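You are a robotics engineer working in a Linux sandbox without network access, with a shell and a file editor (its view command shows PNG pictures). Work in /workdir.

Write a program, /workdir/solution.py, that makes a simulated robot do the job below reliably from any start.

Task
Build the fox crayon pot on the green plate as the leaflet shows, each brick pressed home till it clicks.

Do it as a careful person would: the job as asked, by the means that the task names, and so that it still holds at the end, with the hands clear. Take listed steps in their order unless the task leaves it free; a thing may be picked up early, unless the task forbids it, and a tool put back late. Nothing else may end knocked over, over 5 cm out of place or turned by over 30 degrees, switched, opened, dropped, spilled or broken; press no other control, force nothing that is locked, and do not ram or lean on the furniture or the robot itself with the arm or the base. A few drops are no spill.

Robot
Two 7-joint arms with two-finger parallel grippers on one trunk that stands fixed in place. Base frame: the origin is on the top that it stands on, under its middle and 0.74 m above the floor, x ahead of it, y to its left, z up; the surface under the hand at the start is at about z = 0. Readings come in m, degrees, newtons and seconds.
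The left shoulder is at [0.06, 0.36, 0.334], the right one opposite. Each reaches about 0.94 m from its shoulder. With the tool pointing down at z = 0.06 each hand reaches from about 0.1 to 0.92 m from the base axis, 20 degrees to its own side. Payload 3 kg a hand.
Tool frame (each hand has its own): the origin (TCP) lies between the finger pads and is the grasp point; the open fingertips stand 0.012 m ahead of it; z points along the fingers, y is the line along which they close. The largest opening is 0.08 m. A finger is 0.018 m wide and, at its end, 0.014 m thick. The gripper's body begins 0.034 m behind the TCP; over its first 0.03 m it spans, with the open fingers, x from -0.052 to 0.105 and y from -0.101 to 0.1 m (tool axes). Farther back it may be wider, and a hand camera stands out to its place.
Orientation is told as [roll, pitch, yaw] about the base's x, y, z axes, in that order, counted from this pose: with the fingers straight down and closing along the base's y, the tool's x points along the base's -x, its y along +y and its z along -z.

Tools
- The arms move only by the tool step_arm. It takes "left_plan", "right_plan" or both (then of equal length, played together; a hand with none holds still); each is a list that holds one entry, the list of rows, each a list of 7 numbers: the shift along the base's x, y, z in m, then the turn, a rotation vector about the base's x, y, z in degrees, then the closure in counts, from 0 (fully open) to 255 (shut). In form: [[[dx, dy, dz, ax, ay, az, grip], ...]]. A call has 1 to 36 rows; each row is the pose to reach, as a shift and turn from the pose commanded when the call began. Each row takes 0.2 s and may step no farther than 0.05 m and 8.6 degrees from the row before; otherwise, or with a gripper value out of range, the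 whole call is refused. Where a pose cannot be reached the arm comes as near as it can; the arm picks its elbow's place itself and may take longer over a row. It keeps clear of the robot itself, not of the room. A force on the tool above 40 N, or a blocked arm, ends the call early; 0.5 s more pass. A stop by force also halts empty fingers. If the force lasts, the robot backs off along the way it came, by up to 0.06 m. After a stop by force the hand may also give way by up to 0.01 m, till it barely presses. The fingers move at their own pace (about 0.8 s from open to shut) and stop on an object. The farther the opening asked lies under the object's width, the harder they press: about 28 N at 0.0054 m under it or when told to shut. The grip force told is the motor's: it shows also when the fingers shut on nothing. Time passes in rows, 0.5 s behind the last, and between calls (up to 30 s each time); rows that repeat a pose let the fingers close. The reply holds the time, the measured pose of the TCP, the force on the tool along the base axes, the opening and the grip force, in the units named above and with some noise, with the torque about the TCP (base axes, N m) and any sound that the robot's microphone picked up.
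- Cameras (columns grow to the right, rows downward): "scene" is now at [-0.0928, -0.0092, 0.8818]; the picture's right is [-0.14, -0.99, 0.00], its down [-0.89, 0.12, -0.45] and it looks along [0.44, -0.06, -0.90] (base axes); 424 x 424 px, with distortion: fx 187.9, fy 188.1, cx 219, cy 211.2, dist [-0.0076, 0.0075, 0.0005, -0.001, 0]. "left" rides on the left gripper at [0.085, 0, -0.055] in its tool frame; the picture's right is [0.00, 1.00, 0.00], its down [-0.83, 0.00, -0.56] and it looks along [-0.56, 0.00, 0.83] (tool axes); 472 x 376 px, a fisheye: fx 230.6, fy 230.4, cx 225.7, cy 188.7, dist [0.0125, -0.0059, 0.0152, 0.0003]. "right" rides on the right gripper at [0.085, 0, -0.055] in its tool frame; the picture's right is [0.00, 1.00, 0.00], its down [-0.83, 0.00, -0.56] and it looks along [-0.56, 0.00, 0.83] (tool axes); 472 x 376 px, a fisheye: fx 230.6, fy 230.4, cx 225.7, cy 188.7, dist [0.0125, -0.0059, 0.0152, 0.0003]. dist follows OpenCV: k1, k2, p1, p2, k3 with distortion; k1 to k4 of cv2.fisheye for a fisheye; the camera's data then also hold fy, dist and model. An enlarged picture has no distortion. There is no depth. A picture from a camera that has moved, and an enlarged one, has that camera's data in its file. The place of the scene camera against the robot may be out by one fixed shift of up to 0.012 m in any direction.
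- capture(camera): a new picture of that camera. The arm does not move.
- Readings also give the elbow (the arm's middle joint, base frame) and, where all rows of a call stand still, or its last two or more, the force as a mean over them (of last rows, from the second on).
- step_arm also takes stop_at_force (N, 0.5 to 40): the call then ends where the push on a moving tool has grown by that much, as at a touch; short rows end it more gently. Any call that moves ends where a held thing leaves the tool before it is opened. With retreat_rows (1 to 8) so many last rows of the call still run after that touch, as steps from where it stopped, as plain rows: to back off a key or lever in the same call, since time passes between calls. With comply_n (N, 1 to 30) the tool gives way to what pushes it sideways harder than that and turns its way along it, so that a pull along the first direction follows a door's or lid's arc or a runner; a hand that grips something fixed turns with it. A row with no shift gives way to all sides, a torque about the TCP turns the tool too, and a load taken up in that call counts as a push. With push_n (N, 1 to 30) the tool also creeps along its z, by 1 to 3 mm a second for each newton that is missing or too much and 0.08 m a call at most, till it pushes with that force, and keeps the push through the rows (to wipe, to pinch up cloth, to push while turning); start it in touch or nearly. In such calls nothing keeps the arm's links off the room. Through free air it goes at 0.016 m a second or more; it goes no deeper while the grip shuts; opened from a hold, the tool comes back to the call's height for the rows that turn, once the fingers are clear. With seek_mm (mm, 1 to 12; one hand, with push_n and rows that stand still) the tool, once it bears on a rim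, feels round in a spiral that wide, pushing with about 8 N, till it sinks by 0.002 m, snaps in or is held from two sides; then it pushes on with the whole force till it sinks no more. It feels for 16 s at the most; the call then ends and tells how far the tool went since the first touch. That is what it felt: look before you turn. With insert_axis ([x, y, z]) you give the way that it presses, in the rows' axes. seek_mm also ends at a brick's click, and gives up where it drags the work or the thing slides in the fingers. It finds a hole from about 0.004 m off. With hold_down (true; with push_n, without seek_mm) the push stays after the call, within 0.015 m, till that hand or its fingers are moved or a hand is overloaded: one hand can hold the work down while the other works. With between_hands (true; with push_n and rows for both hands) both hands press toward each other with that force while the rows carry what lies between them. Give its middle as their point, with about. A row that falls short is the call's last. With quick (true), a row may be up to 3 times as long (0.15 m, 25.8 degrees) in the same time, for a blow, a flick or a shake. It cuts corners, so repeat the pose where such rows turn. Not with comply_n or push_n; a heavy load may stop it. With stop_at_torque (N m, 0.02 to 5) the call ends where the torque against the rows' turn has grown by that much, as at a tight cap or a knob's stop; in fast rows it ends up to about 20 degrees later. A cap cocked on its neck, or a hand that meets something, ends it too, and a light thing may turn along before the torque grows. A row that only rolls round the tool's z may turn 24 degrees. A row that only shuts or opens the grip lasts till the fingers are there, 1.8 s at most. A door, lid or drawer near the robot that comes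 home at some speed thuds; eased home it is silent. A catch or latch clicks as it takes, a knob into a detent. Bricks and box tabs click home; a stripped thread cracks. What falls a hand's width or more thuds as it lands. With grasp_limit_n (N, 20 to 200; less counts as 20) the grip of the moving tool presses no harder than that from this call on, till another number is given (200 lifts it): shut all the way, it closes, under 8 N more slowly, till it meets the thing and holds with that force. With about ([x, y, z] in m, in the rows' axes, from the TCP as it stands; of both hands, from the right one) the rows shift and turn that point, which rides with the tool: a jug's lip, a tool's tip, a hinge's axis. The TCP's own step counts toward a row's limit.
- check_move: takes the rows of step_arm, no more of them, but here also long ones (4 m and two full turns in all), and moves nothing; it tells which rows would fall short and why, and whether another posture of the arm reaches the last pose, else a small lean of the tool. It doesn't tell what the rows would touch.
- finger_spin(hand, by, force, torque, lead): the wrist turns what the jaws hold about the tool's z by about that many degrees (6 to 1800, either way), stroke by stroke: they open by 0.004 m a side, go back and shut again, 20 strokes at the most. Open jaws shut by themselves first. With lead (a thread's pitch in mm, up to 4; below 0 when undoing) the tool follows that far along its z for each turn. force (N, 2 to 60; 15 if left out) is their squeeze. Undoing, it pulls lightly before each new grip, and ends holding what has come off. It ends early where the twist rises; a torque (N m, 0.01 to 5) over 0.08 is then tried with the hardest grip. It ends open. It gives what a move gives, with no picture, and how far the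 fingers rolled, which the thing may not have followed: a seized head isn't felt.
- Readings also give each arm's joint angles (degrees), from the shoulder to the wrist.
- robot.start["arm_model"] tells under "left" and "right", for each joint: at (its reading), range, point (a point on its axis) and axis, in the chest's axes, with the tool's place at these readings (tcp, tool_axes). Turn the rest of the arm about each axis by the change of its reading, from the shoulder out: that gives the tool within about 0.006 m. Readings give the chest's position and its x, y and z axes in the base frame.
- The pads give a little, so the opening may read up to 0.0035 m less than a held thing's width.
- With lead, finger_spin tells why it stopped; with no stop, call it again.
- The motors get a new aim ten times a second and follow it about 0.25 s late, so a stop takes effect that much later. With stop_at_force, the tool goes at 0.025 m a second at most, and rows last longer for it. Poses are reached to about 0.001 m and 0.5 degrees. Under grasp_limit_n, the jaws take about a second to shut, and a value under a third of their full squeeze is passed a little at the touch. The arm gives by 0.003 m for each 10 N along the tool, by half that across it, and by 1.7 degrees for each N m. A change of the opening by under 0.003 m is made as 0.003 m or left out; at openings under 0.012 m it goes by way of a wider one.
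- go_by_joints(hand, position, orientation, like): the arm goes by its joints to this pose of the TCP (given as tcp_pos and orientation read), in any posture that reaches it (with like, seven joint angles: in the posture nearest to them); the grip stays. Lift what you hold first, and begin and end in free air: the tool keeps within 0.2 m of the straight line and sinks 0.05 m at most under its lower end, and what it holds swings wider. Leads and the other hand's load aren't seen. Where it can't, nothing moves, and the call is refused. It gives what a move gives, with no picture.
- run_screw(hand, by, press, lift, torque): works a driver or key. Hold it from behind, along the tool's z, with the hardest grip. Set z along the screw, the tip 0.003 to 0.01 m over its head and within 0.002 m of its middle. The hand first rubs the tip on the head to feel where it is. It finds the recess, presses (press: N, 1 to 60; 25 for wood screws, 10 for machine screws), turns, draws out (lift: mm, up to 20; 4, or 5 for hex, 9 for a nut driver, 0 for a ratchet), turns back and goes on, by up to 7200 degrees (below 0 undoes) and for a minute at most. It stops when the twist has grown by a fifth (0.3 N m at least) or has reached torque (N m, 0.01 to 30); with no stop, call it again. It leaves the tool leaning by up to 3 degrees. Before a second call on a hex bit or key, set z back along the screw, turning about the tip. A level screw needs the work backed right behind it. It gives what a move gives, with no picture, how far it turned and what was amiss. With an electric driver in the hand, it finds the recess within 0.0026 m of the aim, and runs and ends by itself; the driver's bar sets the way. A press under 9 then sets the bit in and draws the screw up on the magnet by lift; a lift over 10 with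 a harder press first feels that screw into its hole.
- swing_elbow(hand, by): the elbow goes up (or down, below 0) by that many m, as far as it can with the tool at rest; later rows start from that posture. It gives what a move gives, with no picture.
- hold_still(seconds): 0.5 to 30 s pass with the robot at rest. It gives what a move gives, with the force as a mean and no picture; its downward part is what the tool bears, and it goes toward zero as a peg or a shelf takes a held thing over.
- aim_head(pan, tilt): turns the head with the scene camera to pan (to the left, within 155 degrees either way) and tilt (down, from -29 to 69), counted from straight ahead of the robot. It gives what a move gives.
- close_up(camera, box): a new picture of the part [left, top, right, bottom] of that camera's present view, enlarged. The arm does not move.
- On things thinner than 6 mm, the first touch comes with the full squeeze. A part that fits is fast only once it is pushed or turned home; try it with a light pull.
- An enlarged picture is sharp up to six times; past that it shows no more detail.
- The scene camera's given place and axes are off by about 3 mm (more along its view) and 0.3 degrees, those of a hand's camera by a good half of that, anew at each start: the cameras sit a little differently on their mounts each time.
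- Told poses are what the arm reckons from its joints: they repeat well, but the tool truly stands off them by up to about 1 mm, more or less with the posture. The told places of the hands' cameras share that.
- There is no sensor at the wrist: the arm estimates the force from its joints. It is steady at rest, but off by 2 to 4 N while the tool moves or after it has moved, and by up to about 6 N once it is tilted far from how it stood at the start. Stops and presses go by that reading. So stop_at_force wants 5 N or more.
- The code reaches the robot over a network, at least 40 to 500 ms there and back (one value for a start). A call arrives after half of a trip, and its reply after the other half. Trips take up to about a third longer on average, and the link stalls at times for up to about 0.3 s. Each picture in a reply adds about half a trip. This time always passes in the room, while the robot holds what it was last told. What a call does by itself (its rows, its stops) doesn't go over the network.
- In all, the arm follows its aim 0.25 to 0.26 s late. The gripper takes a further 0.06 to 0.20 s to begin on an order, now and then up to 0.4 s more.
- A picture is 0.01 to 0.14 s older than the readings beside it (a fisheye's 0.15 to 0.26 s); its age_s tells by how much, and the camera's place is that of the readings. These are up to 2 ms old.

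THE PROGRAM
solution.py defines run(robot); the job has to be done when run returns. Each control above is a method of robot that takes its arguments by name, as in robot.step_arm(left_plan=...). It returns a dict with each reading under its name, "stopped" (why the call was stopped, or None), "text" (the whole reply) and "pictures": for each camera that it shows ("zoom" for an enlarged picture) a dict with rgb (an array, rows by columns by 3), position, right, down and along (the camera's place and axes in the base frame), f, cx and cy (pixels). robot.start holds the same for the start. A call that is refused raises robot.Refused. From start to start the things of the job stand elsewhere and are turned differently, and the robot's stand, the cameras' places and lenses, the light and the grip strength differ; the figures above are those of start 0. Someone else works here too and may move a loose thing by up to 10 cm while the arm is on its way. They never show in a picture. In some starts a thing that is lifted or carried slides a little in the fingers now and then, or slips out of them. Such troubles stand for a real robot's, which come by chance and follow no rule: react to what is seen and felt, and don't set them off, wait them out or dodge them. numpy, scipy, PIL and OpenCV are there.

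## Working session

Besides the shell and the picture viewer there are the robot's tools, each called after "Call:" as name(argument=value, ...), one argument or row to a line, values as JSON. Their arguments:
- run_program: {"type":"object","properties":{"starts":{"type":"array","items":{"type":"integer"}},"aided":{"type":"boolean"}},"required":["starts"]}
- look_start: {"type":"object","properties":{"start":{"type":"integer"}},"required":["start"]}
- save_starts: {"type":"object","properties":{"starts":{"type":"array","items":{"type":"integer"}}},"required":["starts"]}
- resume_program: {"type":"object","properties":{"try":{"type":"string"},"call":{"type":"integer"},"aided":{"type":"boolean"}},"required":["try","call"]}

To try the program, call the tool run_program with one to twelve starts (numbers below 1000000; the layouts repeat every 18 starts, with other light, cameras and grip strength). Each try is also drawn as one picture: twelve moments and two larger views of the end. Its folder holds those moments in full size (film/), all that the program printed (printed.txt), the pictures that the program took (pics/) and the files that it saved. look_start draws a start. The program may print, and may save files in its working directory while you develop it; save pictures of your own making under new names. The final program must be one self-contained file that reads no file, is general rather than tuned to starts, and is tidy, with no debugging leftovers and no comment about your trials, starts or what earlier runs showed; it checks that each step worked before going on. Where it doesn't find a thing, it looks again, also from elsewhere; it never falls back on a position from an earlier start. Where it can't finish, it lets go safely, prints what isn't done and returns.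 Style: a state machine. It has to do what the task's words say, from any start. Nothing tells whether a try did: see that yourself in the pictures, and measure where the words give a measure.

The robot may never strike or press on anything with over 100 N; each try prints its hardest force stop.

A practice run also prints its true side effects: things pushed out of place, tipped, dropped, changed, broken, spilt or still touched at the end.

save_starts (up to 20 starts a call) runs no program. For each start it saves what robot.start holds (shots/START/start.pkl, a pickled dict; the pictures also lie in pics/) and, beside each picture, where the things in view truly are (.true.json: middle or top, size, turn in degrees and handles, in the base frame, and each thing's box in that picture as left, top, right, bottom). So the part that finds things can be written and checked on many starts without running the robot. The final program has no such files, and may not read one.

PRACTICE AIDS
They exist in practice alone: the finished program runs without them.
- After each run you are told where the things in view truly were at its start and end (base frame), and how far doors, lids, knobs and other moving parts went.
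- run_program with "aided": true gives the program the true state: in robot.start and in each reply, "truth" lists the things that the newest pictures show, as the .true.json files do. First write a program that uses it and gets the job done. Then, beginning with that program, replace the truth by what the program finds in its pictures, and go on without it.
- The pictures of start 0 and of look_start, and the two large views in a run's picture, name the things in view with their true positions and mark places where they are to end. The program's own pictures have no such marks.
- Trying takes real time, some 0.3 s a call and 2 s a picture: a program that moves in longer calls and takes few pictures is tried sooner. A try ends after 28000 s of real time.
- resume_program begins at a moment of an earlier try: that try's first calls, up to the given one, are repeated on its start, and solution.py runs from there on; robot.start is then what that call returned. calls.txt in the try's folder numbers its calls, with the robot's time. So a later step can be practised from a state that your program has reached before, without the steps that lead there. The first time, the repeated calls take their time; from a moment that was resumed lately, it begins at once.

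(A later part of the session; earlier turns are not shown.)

```bash
cd /workdir/dev; cat p1_geometry.py p4_arm.py
```

```text
"""Builds the fox crayon pot of the leaflet on the green plate.

The hand cameras find the plate, the leaflet and the bricks by fitting their edges. A state machine (Job) then takes
the bricks in the leaflet's order: it looks, grips, aims over the studs, presses till the click and checks the seat.
"""
import re
from collections import Counter
from contextlib import suppress
from functools import cache, cached_property
from itertools import chain, islice, product

import cv2
import numpy as np
from scipy.spatial.transform import Rotation

# ---------------------------------------------------------------- geometry

PITCH = 0.016
BRICK_H = 0.0192
PLATE_H = 0.0064
STUD_H = 0.0042
STUD_R = 0.00463
BORE_R = 0.00287
WALL = 0.0028
TUBE_RADII = (0.0051, 0.0067)
PLAY = 0.00015
SLOPE_LIP = 0.007
MAT_H = 0.006
UP = np.array([0.0, 0.0, 1.0])


def pose(position=(0, 0, 0), yaw=0.0, turn=None):
    """A 4 x 4 pose from a place and either a yaw (degrees) or a rotation matrix."""
    out = np.eye(4)
    out[:3, :3] = rotation([0, 0, yaw]) if turn is None else turn
    out[:3, 3] = position
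    return out


def rotation(vector):
    return Rotation.from_rotvec(np.asarray(vector, float), degrees=True).as_matrix()


def turn_between(start, end):
    """The rotation vector (degrees, base axes) that takes one pose to another."""
    return Rotation.from_matrix(end[:3, :3] @ start[:3, :3].T).as_rotvec(degrees=True)


def moved(frame, shift=(0, 0, 0), turn=(0, 0, 0)):
    """The pose shifted along, and turned on the spot about, the base's axes."""
    return pose(frame[:3, 3] + shift, turn=rotation(turn) @ frame[:3, :3])


def raised(frame, height):
    """The pose lifted to this height, unless it is higher already."""
    return moved(frame, max(0.0, height - frame[2, 3]) * UP)


def apply(frame, points):
    return np.asarray(points, float) @ frame[:3, :3].T + frame[:3, 3]


def yaw_of(frame):
    return np.degrees(np.arctan2(frame[1, 0], frame[0, 0]))


def tilt_of(frame):
    return np.degrees(np.arccos(np.clip(frame[2, 2], -1, 1)))


def wrap(angle, period=360.0):
    return (angle + period / 2) % period - period / 2


def unit(vectors):
    return vectors / (np.linalg.norm(vectors, axis=-1, keepdims=True) + 1e-12)


def box_planes(low, high):
    """Half-spaces n . p <= d of a box, as rows [n, d]."""
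    return np.vstack([np.c_[np.eye(3), high], np.c_[-np.eye(3), -np.asarray(low, float)]])


def moved_planes(frame, planes):
    normals = planes[:, :3] @ frame[:3, :3].T
    return np.c_[normals, planes[:, 3] + normals @ frame[:3, 3]]


def inside_solids(points, solids):
    inside = np.zeros(len(points), bool)
    for planes in solids:
        inside |= (points @ planes[:, :3].T < planes[:, 3]).all(1)
    return inside


def behind_solids(points, eye, solids):
    """Which points have a convex solid between them and the eye."""
    hidden = np.zeros(len(points), bool)
    rays = unit(eye - points)
    for planes in solids:
        room = planes[:, 3] - 0.00015 - points @ planes[:, :3].T
        rate = rays @ planes[:, :3].T + 1e-12
        reach = room / rate
        enter = np.where(rate < 0, reach, 0).max(1)
        leave = np.where(rate > 0, reach, np.linalg.norm(eye - points, axis=1)[:, None]).min(1)
        hidden |= np.maximum(enter, 0) < leave
    return hidden


def behind_studs(points, eye, studs):
    """Which points have a stud between them and the eye."""
    if len(studs) == 0:
        return np.zeros(len(points), bool)
    rays = unit(eye - points)
    ends = [(studs[:, 2] + height - points[:, 2:]) / (rays[:, 2:] + 1e-9) for height in (0, STUD_H - 0.0002)]
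    low, high = np.maximum(np.minimum(*ends), 0), np.maximum(*ends)
    dx, dy = studs[:, 0] - points[:, :1], studs[:, 1] - points[:, 1:2]
    flat = (rays[:, :2] ** 2).sum(1, keepdims=True) + 1e-9
    nearest = np.clip((dx * rays[:, :1] + dy * rays[:, 1:2]) / flat, low, high)
    miss = np.hypot(dx - nearest * rays[:, :1], dy - nearest * rays[:, 1:2])
    return ((high > low) & (miss < STUD_R - 0.0002)).any(1)


def line_samples(start, end, spacing=0.0016):
    start, end = np.asarray(start, float), np.asarray(end, float)
    count = max(2, int(np.linalg.norm(end - start) / spacing))
    points = start + (np.arange(count)[:, None] + 0.5) / count * (end - start)
    return np.c_[points, np.tile(unit(end - start), (count, 1))]


def circle_samples(centre, radius, count):
    angles = (np.arange(count) + 0.5) * 2 * np.pi / count
    cos, sin, zero = np.cos(angles), np.sin(angles), np.zeros(count)
    return np.c_[centre + radius * np.c_[cos, sin, zero], -sin, cos, zero]


class Shape:
    """Edges (rows of place and direction), convex solids and studs of a rigid thing."""

    def __init__(self, edges, solids, studs, half, drums=(), underside=()):
        self.body_edges = edges
        self.solids = solids
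        self.studs = np.asarray(studs, float).reshape(-1, 3)
        self.drums = list(drums)
        self.half = np.asarray(half)
        rings = [circle_samples(stud + [0, 0, height], radius, count) for stud in self.studs
                 for height, radius, count in ((STUD_H, STUD_R, 12), (STUD_H, BORE_R, 10), (0, STUD_R, 8))]
        self.edges = np.vstack([edges, *rings])
        self.underside = list(underside)

    @cached_property
    def skin(self):
        """Points on the edges and on the faces that look up."""
        line = np.arange(-0.062, 0.063, 0.004)
        grid = np.stack(np.meshgrid(line, line, [0.0]), -1).reshape(-1, 3)
        points = [self.edges[:, :3]]
        for planes in self.solids:
            roofs = planes[planes[:, 2] > 0.1]
            tops = grid + ((roofs[:, 3] - grid @ roofs[:, :3].T) / roofs[:, 2]).min(1, keepdims=True) * UP
            points.append(tops[(tops @ planes[:, :3].T < planes[:, 3] + 1e-6).all(1)])
        return np.vstack(points)

    def lowest(self, frame):
        return apply(frame, self.edges[:, :3])[:, 2].min()

    def solids_at(self, frame):
        return [moved_planes(frame, planes) for planes in self.solids]

    def outline(self, frame, eye, screens=()):
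        """The edges that an eye sees of the shape in this pose, in the shape's own axes, and which are details."""
        inverse = np.linalg.inv(frame)
        eye = apply(inverse, eye)
        edges = [self.edges] + (self.underside if unit(eye)[2] < -0.3 else [])
        details = range(len(self.body_edges), sum(map(len, edges)))
        for foot in self.drums:
            sight = eye[:2] - foot[:2]
            if np.linalg.norm(sight) > 2 * PITCH:
                side = np.arccos((PITCH - PLAY) / np.linalg.norm(sight))
                for angle in np.arctan2(sight[1], sight[0]) + np.array([-side, side]):
                    start = foot + (PITCH - PLAY) * np.array([np.cos(angle), np.sin(angle), 0])
                    edges.append(line_samples(start, start + BRICK_H * UP))
        edges = np.vstack(edges)
        solids = self.solids + [moved_planes(inverse, planes) for planes in screens]
        shown = np.flatnonzero(~behind_solids(edges[:, :3], eye, solids))
        shown = shown[~behind_studs(edges[shown, :3], eye, self.studs)]
        return edges[shown], (shown >= details.start) & (shown < details.stop)


def stud_grid(columns, rows, height):
    return [((i - (columns - 1) / 2) * PITCH, (j - (rows - 1) / 2) * PITCH, height)
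            for i in range(columns) for j in range(rows)]


def prism(profile, half_width):
    """Edges and half-spaces of an anticlockwise x-z profile drawn out along y."""
    edges, planes = [], [[0, 1, 0, half_width], [0, -1, 0, half_width]]
    for (x0, z0), (x1, z1) in zip(profile, profile[1:] + profile[:1]):
        edges.append(line_samples((x0, -half_width, z0), (x0, half_width, z0)))
        edges += [line_samples((x0, y, z0), (x1, y, z1)) for y in (-half_width, half_width)]
        normal = unit(np.array([z1 - z0, 0, x0 - x1]))
        planes.append([*normal, normal @ (x0, 0, z0)])
    return np.vstack(edges), [np.array(planes)]


def hollow(x, y):
    """The edges that the underside of a box-shaped brick shows: its walls and its tubes."""
    corners = np.array([(-1, -1, 0), (1, -1, 0), (1, 1, 0), (-1, 1, 0)]) * (x - WALL, y - WALL, 0)
    tubes = np.array(stud_grid(round(2 * x / PITCH) - 1, 1, 0))
    return ([line_samples(corners[i - 1], corners[i], 0.003) for i in range(4)]
            + [circle_samples(centre, radius, 18) for centre, radius in product(tubes, TUBE_RADII)])


def block_shape(columns, rows, height):
    x, y = columns * PITCH / 2 - PLAY, rows * PITCH / 2 - PLAY
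    return Shape(*prism([(-x, 0), (x, 0), (x, height), (-x, height)], y),
                 stud_grid(columns, rows, height), (x, y), underside=hollow(x, y))


def slope_shape():
    """The studs stand on the -x half and the roof falls toward +x."""
    x = PITCH - PLAY
    profile = [(-x, 0), (x, 0), (x, SLOPE_LIP), (0, BRICK_H), (-x, BRICK_H)]
    return Shape(*prism(profile, x), stud_grid(2, 2, BRICK_H)[:2], (x, x), underside=hollow(x, x))


def round_shape():
    radius = PITCH - PLAY
    edges = np.vstack([circle_samples(height * UP, radius, 60) for height in (0, BRICK_H)])
    walls = circle_samples(np.zeros(3), 1.0, 30)[:, :3]
    planes = np.vstack([np.c_[walls, np.full(30, radius)], [[0, 0, 1, BRICK_H], [0, 0, -1, 0]]])
    return Shape(edges, [planes], stud_grid(2, 2, BRICK_H), (radius, radius), [np.zeros(3)],
                 [circle_samples(np.zeros(3), 0.8 * PITCH, 50)])


def joined(parts):
    """One shape from (shape, pose) pairs, without the studs that other parts cover."""
    edges = [np.c_[apply(frame, shape.body_edges[:, :3]), shape.body_edges[:, 3:] @ frame[:3, :3].T]
             for shape, frame in parts]
    solids = [planes for shape, frame in parts for planes in shape.solids_at(frame)]
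    studs = np.vstack([apply(frame, shape.studs) for shape, frame in parts])
    covered = inside_solids(studs + 0.002 * UP, solids)
    drums = [apply(frame, foot) for shape, frame in parts for foot in shape.drums]
    return Shape(np.vstack(edges), solids, studs[~covered], parts[0][0].half, drums)


SHAPES = {"long": block_shape(4, 2, BRICK_H), "square": block_shape(2, 2, BRICK_H),
          "round": round_shape(), "slope": slope_shape(), "plate": block_shape(8, 8, PLATE_H)}

SYMMETRY = {"long": (0, 180), "square": (0, 90, 180, 270), "round": (0, 90, 180, 270), "slope": (0,)}


# ---------------------------------------------------------------- the model that the leaflet shows

class Slot:
    """A brick's place on the plate: u studs from the left edge and v from the nose's edge."""

    def __init__(self, step, colour, kind, u, v, layer, yaw=0):
        self.colour, self.kind = colour, kind
        self.name = f"step {step}: {colour} {kind} brick at studs ({u}, {v})"
        self.frame = pose(((u - 4) * PITCH, (v - 4) * PITCH, PLATE_H + layer * BRICK_H), yaw)


MODEL = [Slot(*row) for row in (
    (2, "white", "long", 4, 2, 0, 90),
    (3, "white", "square", 2, 3, 0), (3, "white", "square", 6, 3, 0),
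    (4, "orange", "square", 2, 5, 0), (4, "orange", "long", 6, 6, 0, 90), (4, "orange", "long", 3, 7, 0),
    (5, "orange", "long", 6, 4, 1, 90), (5, "orange", "long", 3, 3, 1),
    (6, "orange", "long", 2, 6, 1, 90), (6, "orange", "long", 5, 7, 1),
    (7, "black", "round", 4, 1, 1),
    (8, "orange", "long", 6, 6, 2, 90), (8, "orange", "long", 3, 7, 2), (8, "orange", "square", 2, 5, 2),
    (9, "orange", "square", 4, 3, 2),
    (10, "blue", "round", 2, 3, 2), (10, "blue", "round", 6, 3, 2),
    (11, "brown", "slope", 2, 3, 3), (11, "brown", "slope", 6, 3, 3, 180),
    (12, "white", "round", 4, 7, 3))]


@cache
def work_shape(count):
    """The plate with so many of the model's bricks on it."""
    return joined([(SHAPES["plate"], pose())] + [(SHAPES[slot.kind], slot.frame) for slot in MODEL[:count]])



# ---------------------------------------------------------------- the arms

TOOL_DOWN = np.diag([-1.0, 1.0, -1.0])
FINGERTIP = 0.012
FULL_OPENING = 0.08
FINGER_PARTS = [(0.0, 0.014, 0.009, -0.007, FINGERTIP), (0.006, 0.021, 0.010, -0.017, -0.007),
                (0.008, 0.027, 0.011, -0.034, -0.017)]
HAND_BODY = [([-0.026, -0.104, -0.06], [0.026, 0.104, -0.032]), ([-0.036, -0.107, -0.13], [0.036, 0.107, -0.06]),
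             ([-0.055, -0.019, -0.085], [-0.025, 0.019, -0.035])]
HAND_CAMERA = ([0.063, -0.017, -0.09], [0.107, 0.017, -0.043])


def corners_of(boxes):
    return np.array([corner for box in boxes for corner in product(*zip(*box))])


HAND_CORNERS = corners_of(HAND_BODY + [HAND_CAMERA])


def tool_pose(position, yaw, pitch=0.0):
    return pose(position, turn=rotation([0, 0, yaw]) @ rotation([0, pitch, 0]) @ TOOL_DOWN)


def tool_yaw(frame):
    return np.degrees(np.arctan2(-frame[0, 1], frame[1, 1]))


def finger_boxes(closed, opened):
    """The room that the fingers sweep between two openings, as (low, high) boxes in the tool's axes."""
    boxes = []
    for inner, outer, half, back, front in FINGER_PARTS:
        boxes.append(([-half, closed / 2 + inner, back], [half, opened / 2 + outer, front]))
        boxes.append(([-half, -opened / 2 - outer, back], [half, -closed / 2 - inner, front]))
    return boxes


class Arm:
    """One arm with its hand camera. Both arms keep the newest readings in one shared dict."""

    def __init__(self, robot, side, readings):
        self.robot, self.side, self.readings = robot, side, readings
        self.sign = 1 if side == "left" else -1
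        self.shoulder = np.array(robot.start["chest position"]) + robot.start["arm_model"][side]["point"][0]
        self.lens = robot.start["pictures"][side]
        axes = np.array([self.lens["right"], self.lens["down"], self.lens["along"]])
        self.camera = np.linalg.inv(self.pose) @ pose(self.lens["position"], turn=axes.T)
        self.mount_error = np.zeros(3)
        self.aim = self.pose
        self.grip = 0
        self.snaps = []

    def reading(self, name):
        return self.readings[f"{self.side}_{name}"]

    @property
    def pose(self):
        turn = Rotation.from_euler("xyz", self.reading("orientation"), degrees=True).as_matrix()
        return pose(self.reading("tcp_pos"), turn=turn @ TOOL_DOWN)

    @property
    def opening(self):
        return self.reading("gripper_width")

    def bearing(self, place):
        """The level distance and the direction (degrees) of a place from the shoulder."""
        x, y = place[:2] - self.shoulder[:2]
        return np.hypot(x, y), np.degrees(np.arctan2(y, x))

    def winding(self, tool):
        """How far (degrees) the wrist is wound from the middle of its range."""
        return wrap(tool_yaw(tool) - self.bearing(tool[:3, 3])[1] + self.sign * 45)

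    def spin(self, start, end):
        """The turn about the vertical from one pose to the other, the way that the wrist can go."""
        return self.winding(end) - self.winding(start) + self.bearing(end[:3, 3])[1] - self.bearing(start[:3, 3])[1]

    def wrist(self, tool):
        """About where the forearm ends."""
        axis = tool[:3, 2]
        flange = tool[:3, 3] - 0.207 * axis
        outward = (flange - self.shoulder) * [1, 1, 0]
        return flange - 0.088 * unit(outward - (outward @ axis) * axis)

    def stretch(self, tool):
        return np.linalg.norm(self.wrist(tool) - self.shoulder)

    def unfolded(self, tool, least=0.24):
        """The pose shifted away from the shoulder till the elbow is clear of its limit."""
        outward = unit((tool[:3, 3] - self.shoulder) * [1, 1, 0])
        while self.stretch(tool) < least:
            tool = moved(tool, 0.005 * outward)
        return tool

    def gap_to_other(self, tool):
        """The level way from the other arm's base to this arm's wrist."""
        return (apply(tool, (0, 0, -0.25)) - self.shoulder * [1, -1, 1]) * [1, 1, 0]

    def clear_of_other(self, tool):
        """The pose shifted till the wrist can pass the other arm's shoulder."""
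        gap = self.gap_to_other(tool)
        return moved(tool, max(0.0, 0.27 - np.linalg.norm(gap)) * unit(gap))

    def path(self, start, targets, pace, turn_pace=6.9):
        """Poses through the targets, no more than a pace apart."""
        poses = []
        for end in targets:
            spin = self.spin(start, end)
            lean = turn_between(start, moved(end, turn=(0, 0, -spin)))
            shift = end[:3, 3] - start[:3, 3]
            least = min(self.stretch(start), self.stretch(end), 0.24) - 0.01
            angle = np.hypot(spin, np.linalg.norm(lean))
            count = int(np.ceil(max(np.linalg.norm(shift) / pace, angle / turn_pace) - 0.01))
            poses += [self.unfolded(moved(moved(start, shift * part, lean * part), turn=(0, 0, spin * part)), least)
                      for part in np.linspace(0, 1, count + 1)[1:]]
            start = end
        return poses

    def rows(self, poses):
        return [(each - self.aim)[:3, 3].tolist() + turn_between(self.aim, each).tolist() + [self.grip]
                for each in poses]

    def note(self, reply, aim):
        """Takes in the reply to a move toward an aim; False if it was stopped."""
        self.readings.update(reply)
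        self.snaps += re.findall("click|pop", str(reply.get("heard")))
        self.aim = self.pose if reply["stopped"] else aim
        st(self, reply)  #DBG
        return not reply["stopped"]

    def step(self, poses, **options):
        """Plays a row for each pose, or more where it is too far for one; False if that was stopped."""
        queue = []
        for start, end in zip([self.aim] + poses, poses):
            shift, turn = end[:3, 3] - start[:3, 3], turn_between(start, end)
            count = 1 + int(max(np.linalg.norm(shift) / 0.048, np.linalg.norm(turn) / 7.05))
            queue += [moved(start, shift * part, turn * part) for part in np.linspace(0, 1, count + 1)[1:]]
        while queue:
            turns = [np.linalg.norm(turn_between(self.aim, each)) for each in queue[:36]]
            count = next((index for index, turn in enumerate(turns) if turn > 118), 36)
            batch, queue = queue[:count], queue[count:]
            if not self.note(self.robot.step_arm(**{f"{self.side}_plan": [self.rows(batch)]}, **options), batch[-1]):
                return False
        return True

    def arrived(self):
        miss, skew = self.pose[:3, 3] - self.aim[:3, 3], turn_between(self.aim, self.pose)
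        there = np.linalg.norm(miss) < 0.003 and np.linalg.norm(skew) < 2
        self.aim = moved(self.aim, 0.3 * miss, 0.3 * skew) if there else self.pose
        return there

    def move(self, *targets, pace=0.04, **options):
        """Goes through the poses in free air and settles; False if it was stopped or fell short."""
        return self.step(self.path(self.aim, targets, pace) + [targets[-1]] * 2, **options) and self.arrived()

    def move_by_joints(self, tool):
        """Goes to the pose in the posture that has the elbow in line with shoulder and hand; False if it cannot."""
        like = np.array(self.reading("joint angles"))
        like[::2] = -self.sign * self.bearing(tool[:3, 3])[1], 0, 0, self.sign * self.winding(tool) - 45
        angles = Rotation.from_matrix(tool[:3, :3] @ TOOL_DOWN).as_euler("xyz", degrees=True)
        before = self.reading("joint angles"), self.readings["clock"]  #DBG
        try:
            reply = self.robot.go_by_joints(hand=self.side, position=tool[:3, 3].tolist(),
                                            orientation=angles.tolist(), like=like.tolist())
        except self.robot.Refused:
            log("   joints REFUSED", self.side, before)  #DBG
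            return False
        log("   joints", self.side, before[0], "->", reply[f"{self.side}_joint angles"], "%.1fs" % (reply["clock"] - before[1]))  #DBG
        return self.note(reply, tool) and self.arrived()

    def straighten(self):
        """Takes out the twist that the upper arm gathers from move to move; the hand must be in free air."""
        twisted = np.abs(self.reading("joint angles"))[[2, 4]].max() > 15
        return not twisted or self.move_by_joints(self.aim) or not self.readings["stopped"]

    def reaches(self, *targets):
        """Whether the arm could go through the poses; the rows' turns are counted on past half a turn."""
        poses = self.path(self.aim, targets, 0.15, 45)[:36] or [self.aim]
        spins = np.cumsum([self.spin(*pair) for pair in zip([self.aim] + poses, poses)])
        rows = self.rows(poses)
        for row, spin in zip(rows, spins):
            turn = np.array(row[3:6])
            if abs(turn[2] - spin) > 180:
                row[3:6] = map(float, turn - 360 * unit(turn))
        text = self.robot.check_move(**{f"{self.side}_plan": [rows]})["text"]
        if "fall short" in text: log("   check", self.side, ps(targets[-1]), len(rows), text[:170])  #DBG
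        return "fall short" not in text

    def aim_fingers(self, opening):
        """Sets the opening that the next rows ask for."""
        self.grip = int(round(255 * np.clip(1 - opening / FULL_OPENING, 0, 1)))

    def set_fingers(self, opening):
        self.aim_fingers(opening)
        self.step([self.aim])

    def solids(self):
        """The parts of the hand that stand in its camera's way."""
        boxes = finger_boxes(self.opening, self.opening) + HAND_BODY[:1]
        return [moved_planes(self.pose, box_planes(*box)) for box in boxes]

    def look_at(self, centre, radius):
        """An enlarged picture of a ball of room, as far as the camera sees it."""
        camera = self.pose @ self.camera
        sight = unit(centre - camera[:3, 3])
        across = unit(np.cross(camera[:3, 1], sight))
        rim = centre + radius * np.array([across, -across, np.cross(sight, across), np.cross(across, sight)])
        seen = apply(np.linalg.inv(camera), rim)
        angles = np.arctan2(np.hypot(seen[:, 0], seen[:, 1]), seen[:, 2])
        pixels = [self.lens["cx"], self.lens["cy"]] + self.lens["f"] * angles[:, None] * unit(seen[:, :2])
        height, width = np.shape(self.lens["rgb"])[:2]
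        low = np.clip(pixels.min(0), (30, 0), (width - 70, height - 70))
        high = np.clip(pixels.max(0), low + 40, (width - 30, height - 30))
        picture = self.robot.close_up(camera=self.side, box=[int(value) for value in (*low, *high)])["pictures"]["zoom"]
        view = View(picture, self.solids())
        view.eye -= self.pose[:3, :3] @ self.mount_error
        return view
```

```bash
cd /workdir/dev; cat p5_plan.py
```

```text
# ---------------------------------------------------------------- planning holds

ENTERED = 0.003
APPROACH = 0.036
RELEASE_GAP = 0.0025


class Hold:
    """A way to hold a brick: the tool's pose in the brick's axes and the width between the pads."""

    def __init__(self, tool, width, cost, builds):
        self.tool, self.width, self.cost, self.builds = tool, width, cost, builds


def tips_at(point, yaw, lean):
    """The tool's pose that has the fingertips reach down to a point."""
    return tool_pose(point + 0.009 * abs(np.sin(np.radians(lean))) * UP, yaw, lean) @ pose((0, 0, -FINGERTIP))


@cache
def upright_holds(kind):
    """The holds for a kind of brick. Those that only serve to move it about are not marked as building."""
    found = []
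    leans = ((0, 0), (15, 1.5), (-15, 2.5), (25, 2), (-25, 5), (34, 3), (-32, 6), (43, 4))
    for yaw, (lean, lean_cost) in product(range(0, 360, 45 if kind == "round" else 90), leans):
        along = rotation([0, 0, yaw])[:, 0]
        lengthwise = yaw % 180 == 90
        width = 2 * SHAPES[kind].half[0 if lengthwise else 1]
        if kind == "slope":
            spots = [] if lengthwise else [np.array([x, 0, 0]) for x in (-0.005, -0.01)]
        else:
            offsets = {"round": (0.0045,), "square": (0.007,), "long": (0.007,) if lengthwise else (0.013, 0.022)}[kind]
            spots = [along * offset for offset in sorted([0, *offsets, *-np.array(offsets)])]
        for spot in spots:
            cost = lean_cost + 100 * np.linalg.norm(spot) + (2 if width > 3 * PITCH else 0)
            found.append(Hold(tips_at(spot + (BRICK_H - 0.011) * UP, yaw, lean), width, cost, abs(lean) <= 15))
            found.append(Hold(tips_at(spot + (BRICK_H - 0.006) * UP, yaw, lean), width, cost + 2, False))
            if yaw % 90 and not lean:
                found.append(Hold(tips_at(spot + (BRICK_H - 0.0007) * UP, yaw, lean), width, cost + 2, True))
        on_studs = (BRICK_H + 0.0007) * UP
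        if kind == "slope" and lengthwise:
            for offset in (0, -0.007, 0.007):
                on_lip = tips_at(along * offset + 0.0025 * UP, yaw, lean)
                found.append(Hold(on_lip, width, lean_cost + 4 + 100 * abs(offset), False))
            found.append(Hold(tips_at(on_studs - [PITCH / 2, 0, 0], yaw, lean), 2 * STUD_R, lean_cost + 8, False))
        if kind == "square" or kind == "long" and not lengthwise:
            found.append(Hold(tips_at(on_studs, yaw, lean), PITCH + 2 * STUD_R, lean_cost + 8, False))
    return found


def way_down(shape, tool_in_brick, width):
    """(cost, tool's pose over the origin) for setting a held brick down as nearly upright as the hand allows."""
    held = np.linalg.inv(tool_in_brick)
    ways = []
    for tool in [tool_in_brick] + [tool_pose((0, 0, 0), 0, lean) for lean in range(-35, 56, 5)]:
        frame = tool @ held
        tool = moved(tool, (*-apply(frame, BRICK_H / 2 * UP)[:2], MAT_H + 0.001 - shape.lowest(frame)))
        drop = max(0.0, -headroom(tool, width + 0.012, MAT_H))
        if drop < 0.01:
            ways.append((tilt_of(frame) / 10 + 400 * drop, moved(tool, drop * UP)))
    return min(ways, key=lambda way: way[0])


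def pinches(brick):
    """(axis, width, point between the pads, cost), in the brick's axes, for each way to pinch it by two faces."""
    x, y = brick.shape.half
    found = [(UP, BRICK_H + STUD_H, np.array([-PITCH / 2 * (brick.kind == "slope"), 0, (BRICK_H + STUD_H) / 2]), 2)]
    if brick.kind == "round":
        level = unit(np.cross(brick.frame[2, :3], UP))
        return found + [(rotation(turn * UP) @ level, 2 * x, height * UP, 100 * abs(height - BRICK_H / 2))
                        for turn, height in product((0, 45, 90, 135), (0.004, BRICK_H / 2, BRICK_H - 0.004))]
    for side, along, height in product((0, 1), (0, -1, 1), (0.004, BRICK_H / 2, BRICK_H - 0.004)):
        axis, width = np.eye(3)[side], 2 * (x, y)[side]
        point = along * np.array([x - 0.006, y - 0.006, 0]) * (1 - axis) + height * UP
        rise = brick.frame[2, :3] @ (point - BRICK_H / 2 * UP)
        on_roof = brick.kind == "slope" and height > SLOPE_LIP and (side == 0 or point[0] > 0)
        if rise > -0.003 and not on_roof:
            cost = 100 * np.linalg.norm(point - BRICK_H / 2 * UP) + 1.5 * (brick.kind == "long" and side)
            found.append((axis, width, point, cost))
    return found


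def turning_holds(brick):
    """Holds for a fallen brick: the fingers close about level and lean about that line."""
    found = []
    for (axis, width, point, cost), sense in product(pinches(brick), (1, -1)):
        x, y, z = sense * brick.frame[:3, :3] @ axis
        yaw, incline = np.degrees([np.arctan2(-x, y), np.arcsin(np.clip(z, -1, 1))])
        rolls = (incline, incline - 15, incline + 15)
        for roll, lean, back in product(rolls, (-32, -25, -15, 0, 15, 25, 34, 43, 50), (4, 9, 13)):
            if abs(roll) < 30:
                turn = rotation(yaw * UP) @ rotation([roll, 0, 0]) @ rotation([0, lean, 0]) @ TOOL_DOWN
                tool = pose(point, turn=brick.frame[:3, :3].T @ turn) @ pose((0, 0, -back / 1000))
                found.append(Hold(tool, width, cost + 1 + abs(lean) / 25 + abs(roll - incline) / 5 + back / 8, False))
    return found


def holds(brick):
    tilt = tilt_of(brick.frame)
    return (upright_holds(brick.kind) if tilt < 35 else []) + (turning_holds(brick) if tilt > 16 else [])


def room(tool, closed, opened, points):
    """How far the nearest of the points is from the hand, whose parts count as reaching back without end."""
    local = apply(np.linalg.inv(tool), points)
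    local = local[(np.abs(local[:, :2]) < 0.125).all(1) & (local[:, 2] < 0.03)]
    least = 0.018
    for low, high in finger_boxes(closed, opened) + HAND_BODY + [HAND_CAMERA]:
        near = local[local[:, 2] < high[2] + least]
        sideways = np.maximum(low[:2] - near[:, :2], near[:, :2] - high[:2]).max(1)
        least = np.maximum(sideways, near[:, 2] - high[2]).min(initial=least)
    return least


def headroom(tool, opening, ground):
    """How far the hand could sink before the fingertips near the ground at the brick, or the rest of it the mats."""
    fingers = corners_of(finger_boxes(opening, opening))
    return min(apply(tool, fingers)[:, 2].min() - ground - 0.002, apply(tool, HAND_CORNERS)[:, 2].min() - MAT_H - 0.004)


def strain(arm, tool):
    """What a pose costs the arm: more towards the ends of its reach and its wrist's range, and endless past them."""
    stretch, winding = arm.stretch(tool), abs(arm.winding(tool))
    bases = arm.shoulder[:2] * [[1, 1], [1, -1]]
    hand_to_base = np.linalg.norm(apply(tool, HAND_CORNERS)[:, None, :2] - bases, axis=2).min()
    wrist_to_other = np.linalg.norm(arm.gap_to_other(tool))
    if not 0.178 < stretch < 0.68 or winding > 145 or hand_to_base < 0.107 or wrist_to_other < 0.22:
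        return np.inf
    return (60 * max(0.0, 0.225 - stretch) + 15 * max(0.0, stretch - 0.55) + 20 * max(0.0, 0.3 - wrist_to_other)
            + 120 * max(0.0, 0.125 - hand_to_base) + max(0.0, winding - 100) / 25 + winding / 400)


def side_step(index):
    """The level shift (plate's axes) that keeps a brick clear of its neighbours on its way down."""
    slot = MODEL[index]
    shift = np.zeros(3)
    for other in MODEL[:index]:
        between = slot.frame[:3, 3] - other.frame[:3, 3]
        sizes = sum(np.abs(each.frame[:2, :2]) @ SHAPES[each.kind].half for each in (slot, other))
        gaps = np.abs(between[:2]) - sizes
        if abs(between[2]) < 0.001 and gaps.max() < 0.002:
            shift[:2] += np.sign(between[:2]) * (gaps > -0.002)
    return 0.0013 * np.sign(shift)


class Plan:
    """Which arm takes which brick how, and whether it goes on to the model or is only set down elsewhere."""

    def __init__(self, arm, brick, hold, opening, builds):
        self.arm, self.brick, self.hold, self.opening, self.builds = arm, brick, hold, opening, builds

    @property
    def tool(self):
        return self.brick.frame @ self.hold.tool

    def is_like(self, other):
        return (self.arm is other.arm and np.linalg.norm((self.tool - other.tool)[:3, 3]) < 0.009
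                and np.linalg.norm(turn_between(self.tool, other.tool)) < 7)


class Scene:
    """What is known of the table: the work on the plate, the leaflet and the loose bricks."""

    def __init__(self):
        self.work = self.leaflet = None
        self.count = 0
        self.bricks = []
        self.flat_spots = []
        self.middle_y = None

    @property
    def slot(self):
        return MODEL[self.count]

    @property
    def shape(self):
        return work_shape(self.count)

    @property
    def top(self):
        return self.shape.studs[:, 2].max() + STUD_H

    def left_to_do(self):
        if self.count == len(MODEL):
            return "the last look, and taking the hands clear"
        return f"{self.slot.name}, and the {len(MODEL) - self.count - 1} bricks after it"

    def suits(self, brick):
        return (brick.colour, brick.kind) == (self.slot.colour, self.slot.kind)

    def lacks(self, colour, kind):
        """Whether fewer such bricks are known than the rest of the model takes."""
        have, need = (sum((each.colour, each.kind) == (colour, kind) for each in things)
                      for things in (self.bricks, MODEL[self.count:]))
        return have < need

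    def on_table(self, places):
        """Which places lie on the part of the table where a brick can be."""
        x, y = places[:, 0], places[:, 1]
        return (x > 0.06) & (x < 0.72) & (np.abs(y - self.middle_y) < 0.72) & ~self.leaflet.covers(places)

    def all_bricks(self):
        """(shape, pose) of each brick, built in or loose."""
        return ([(SHAPES[slot.kind], self.work @ slot.frame) for slot in MODEL[:self.count]]
                + [(brick.shape, brick.frame) for brick in self.bricks])

    def over_plate(self, places, margin):
        return np.abs(apply(np.linalg.inv(self.work), places)[..., :2]).max(-1) < 4 * PITCH + margin

    def plate_has_moved(self, view):
        """Whether the picture shows much green where the plate is not thought to be."""
        return sum((self.on_table(patch) & ~self.over_plate(patch, 0.012)).sum() for patch in green_patches(view)) > 150

    def put_work(self, frame):
        """Takes the work to stand elsewhere, and forgets the bricks in it that passed for loose ones."""
        self.work = frame
        solids = self.shape.solids_at(frame)
        self.bricks = [brick for brick in self.bricks if not inside_solids(brick.middle[None], solids)[0]]

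    def things(self, place, reach):
        """(shape, pose) of the work and the loose bricks that lie within reach of a place."""
        things = [(self.shape, self.work)] if self.over_plate(place, reach) else []
        return things + [(brick.shape, brick.frame) for brick in self.bricks
                         if np.linalg.norm(brick.middle - place) < reach + 0.03]

    def obstacles(self, place, without=()):
        """Points on everything within a hand's breadth of the place."""
        points = np.vstack([apply(self.work, self.shape.skin), self.leaflet.skin]
                           + [apply(brick.frame, brick.shape.skin) for brick in self.bricks if brick not in without])
        return points[np.linalg.norm(points[:, :2] - place[:2], axis=1) < 0.2]

    def aloft(self, arm, tool, height):
        """The nearest pose at this height in which the hand can turn freely."""
        tool = arm.clear_of_other(arm.unfolded(raised(tool, height)))
        return self.leaflet.backed_off(tool) if self.leaflet else tool

    def climb(self, arm, tool, height):
        """Poses that lead from a pose, straight up at first, to this height."""
        high = self.aloft(arm, tool, height)
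        straight = np.linalg.norm(high[:2, 3] - tool[:2, 3]) < 0.001
        return [high] if straight else [raised(tool, min(height, 0.062)), high]

    def route(self, arm, target, height, *beyond):
        """Poses up, across at this height and down to the target; None unless the hand can go there and beyond."""
        for detour in ([], [tool_pose((0.38, 0.15 * arm.sign, max(height, 0.14)), 0)]):
            poses = self.climb(arm, arm.aim, height) + detour + self.climb(arm, target, height)[::-1] + [target]
            if arm.reaches(*poses, *beyond):
                return poses
        return None

    def wrist_is_clear(self, arm, tool):
        """Whether the wrist, which a leaning hand brings low, keeps off the table, the work and the leaflet."""
        if tool[2, 2] < -0.94:
            return True
        joints = np.array([apply(tool, (0, 0, -0.16)), apply(tool, (0, 0, -0.24)), arm.wrist(tool)])
        points = np.vstack([apply(self.work, self.shape.studs), self.leaflet.skin[::3]])
        return joints[:, 2].min() > 0.1 and np.linalg.norm(joints[:, None] - points, axis=2).min() > 0.075

    def pick_opening(self, brick, hold, points):
        """The widest opening that has room on the way down to the brick, with what its narrowness costs, or None."""
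        tool = brick.frame @ hold.tool
        ground = min(brick.shape.lowest(brick.frame), MAT_H + 0.002)
        lifts = (0,) if tool[2, 2] < -0.995 else (0, 0.012, 0.024)
        widest = None
        for gap, least, cost in ((0.003, 0.0015, 2.5), (0.0045, 0.003, 1), (0.006, 0.004, 0.4), (0.008, 0.005, 0)):
            opening = min(hold.width + 2 * gap, FULL_OPENING)
            cramped = (room(moved(tool, lift * UP), hold.width, opening, points) < least for lift in lifts)
            if headroom(tool, opening, ground) < 0 or any(cramped):
                break
            widest = opening, cost
        return widest

    def seating(self, arm, tool_in_brick, width, least, without=()):
        """(cost, slot's pose on the plate, whether the hand has room to press) for the best way round, or None."""
        points = self.obstacles(apply(self.work, self.slot.frame[:3, 3]), without)
        ways = []
        for turn in SYMMETRY[self.slot.kind]:
            seat = self.slot.frame @ pose(yaw=turn)
            tool = self.work @ seat @ tool_in_brick
            cost = strain(arm, tool)
            for lift, extra in ((0.0, 0), (ENTERED - 0.0005, 4)):
                if cost < np.inf and room(moved(tool, lift * UP), width, width + 2 * RELEASE_GAP, points) > least:
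                    ways.append((cost + extra, seat, lift == 0))
                    break
        return min(ways, key=lambda way: way[0], default=None)

    def plans(self, arms, bricks, builds, surcharge):
        """Plans with room for the hand, the cheapest first."""
        queue, seatings = [], {}
        offered = {brick: [hold for hold in holds(brick) if hold.builds or not builds] for brick in bricks}
        for brick, arm in product(bricks, arms):
            extra = surcharge(arm, brick) + 3 * np.linalg.norm(brick.middle - self.work[:3, 3])
            for hold in offered[brick]:
                cost = hold.cost + extra + strain(arm, brick.frame @ hold.tool)
                if cost < np.inf and self.wrist_is_clear(arm, brick.frame @ hold.tool):
                    queue.append((cost, arm, brick, hold))
        points = {brick: self.obstacles(brick.middle, [brick]) for brick in bricks}
        ready = []
        for cost, arm, brick, hold in sorted(queue, key=lambda entry: entry[0]):
            while ready and ready[0][0] <= cost:
                yield ready.pop(0)[1]
            if builds and (arm, hold) not in seatings:
                seatings[arm, hold] = self.seating(arm, hold.tool, hold.width, 0.0013, bricks)
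            opening = (not builds or seatings[arm, hold]) and self.pick_opening(brick, hold, points[brick])
            if opening:
                onward = seatings[arm, hold] if builds else way_down(brick.shape, hold.tool, hold.width)
                ready.append((cost + opening[1] + onward[0], Plan(arm, brick, hold, opening[0], builds)))
                ready.sort(key=lambda entry: entry[0])
        yield from (plan for _, plan in ready)

    def can_build_from(self, arms, brick, frame):
        """Whether the brick could with ease go straight on to the model if it lay in this pose."""
        plans = self.plans(arms, [Brick(brick.kind, frame, brick.score, brick.shares)], True, lambda *_: 0)
        return any(strain(plan.arm, plan.tool) < 1.5 for plan in islice(plans, 3))

    def free_spots(self, arm, brick, tool_in_brick, width):
        """Tool poses that set the held brick down in the open, the best first."""
        others = [other.middle for other in self.bricks if other is not brick]
        grid = [np.array([x, y, MAT_H]) for x in np.arange(0.16, 0.45, 0.02) for y in np.arange(-0.45, 0.46, 0.02)]
        lowered = way_down(brick.shape, tool_in_brick, width)[1]
        ranked = []
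        for index, place in enumerate(self.flat_spots + grid):
            from_work = place[:2] - self.work[:2, 3]
            nearest = np.linalg.norm(np.array(others + [[9, 9, 9]])[:, :2] - place[:2], axis=1).min()
            reach, heading = arm.bearing(place)
            if (nearest < 0.07 or np.linalg.norm(from_work) < 0.125 or not 0.31 < reach < 0.68
                    or self.leaflet.covers(place + [0.09, 0, 0])):
                continue
            flat = index < len(self.flat_spots) or abs(from_work[1]) < 0.045
            cost = (2 * (not flat) + 40 * max(0.0, 0.11 - nearest) + 30 * max(0.0, 0.18 - np.linalg.norm(from_work))
                    + 6 * np.linalg.norm(place - arm.aim[:3, 3]) + 3 * (np.linalg.norm(place - brick.middle) < 0.04))
            ranked.append((cost, place, heading))
        for _, place, heading in sorted(ranked, key=lambda entry: entry[0])[:40]:
            points = self.obstacles(place, [brick])
            for turn in (45, 0, 90, -45, -75, 120):
                tool = pose(place * [1, 1, 0], heading + arm.sign * (turn - 45) - tool_yaw(lowered)) @ lowered
                if (strain(arm, tool) < 2 and self.wrist_is_clear(arm, tool)
                        and room(tool, width, width + 0.012, points) > 0.004):
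                    yield tool
```

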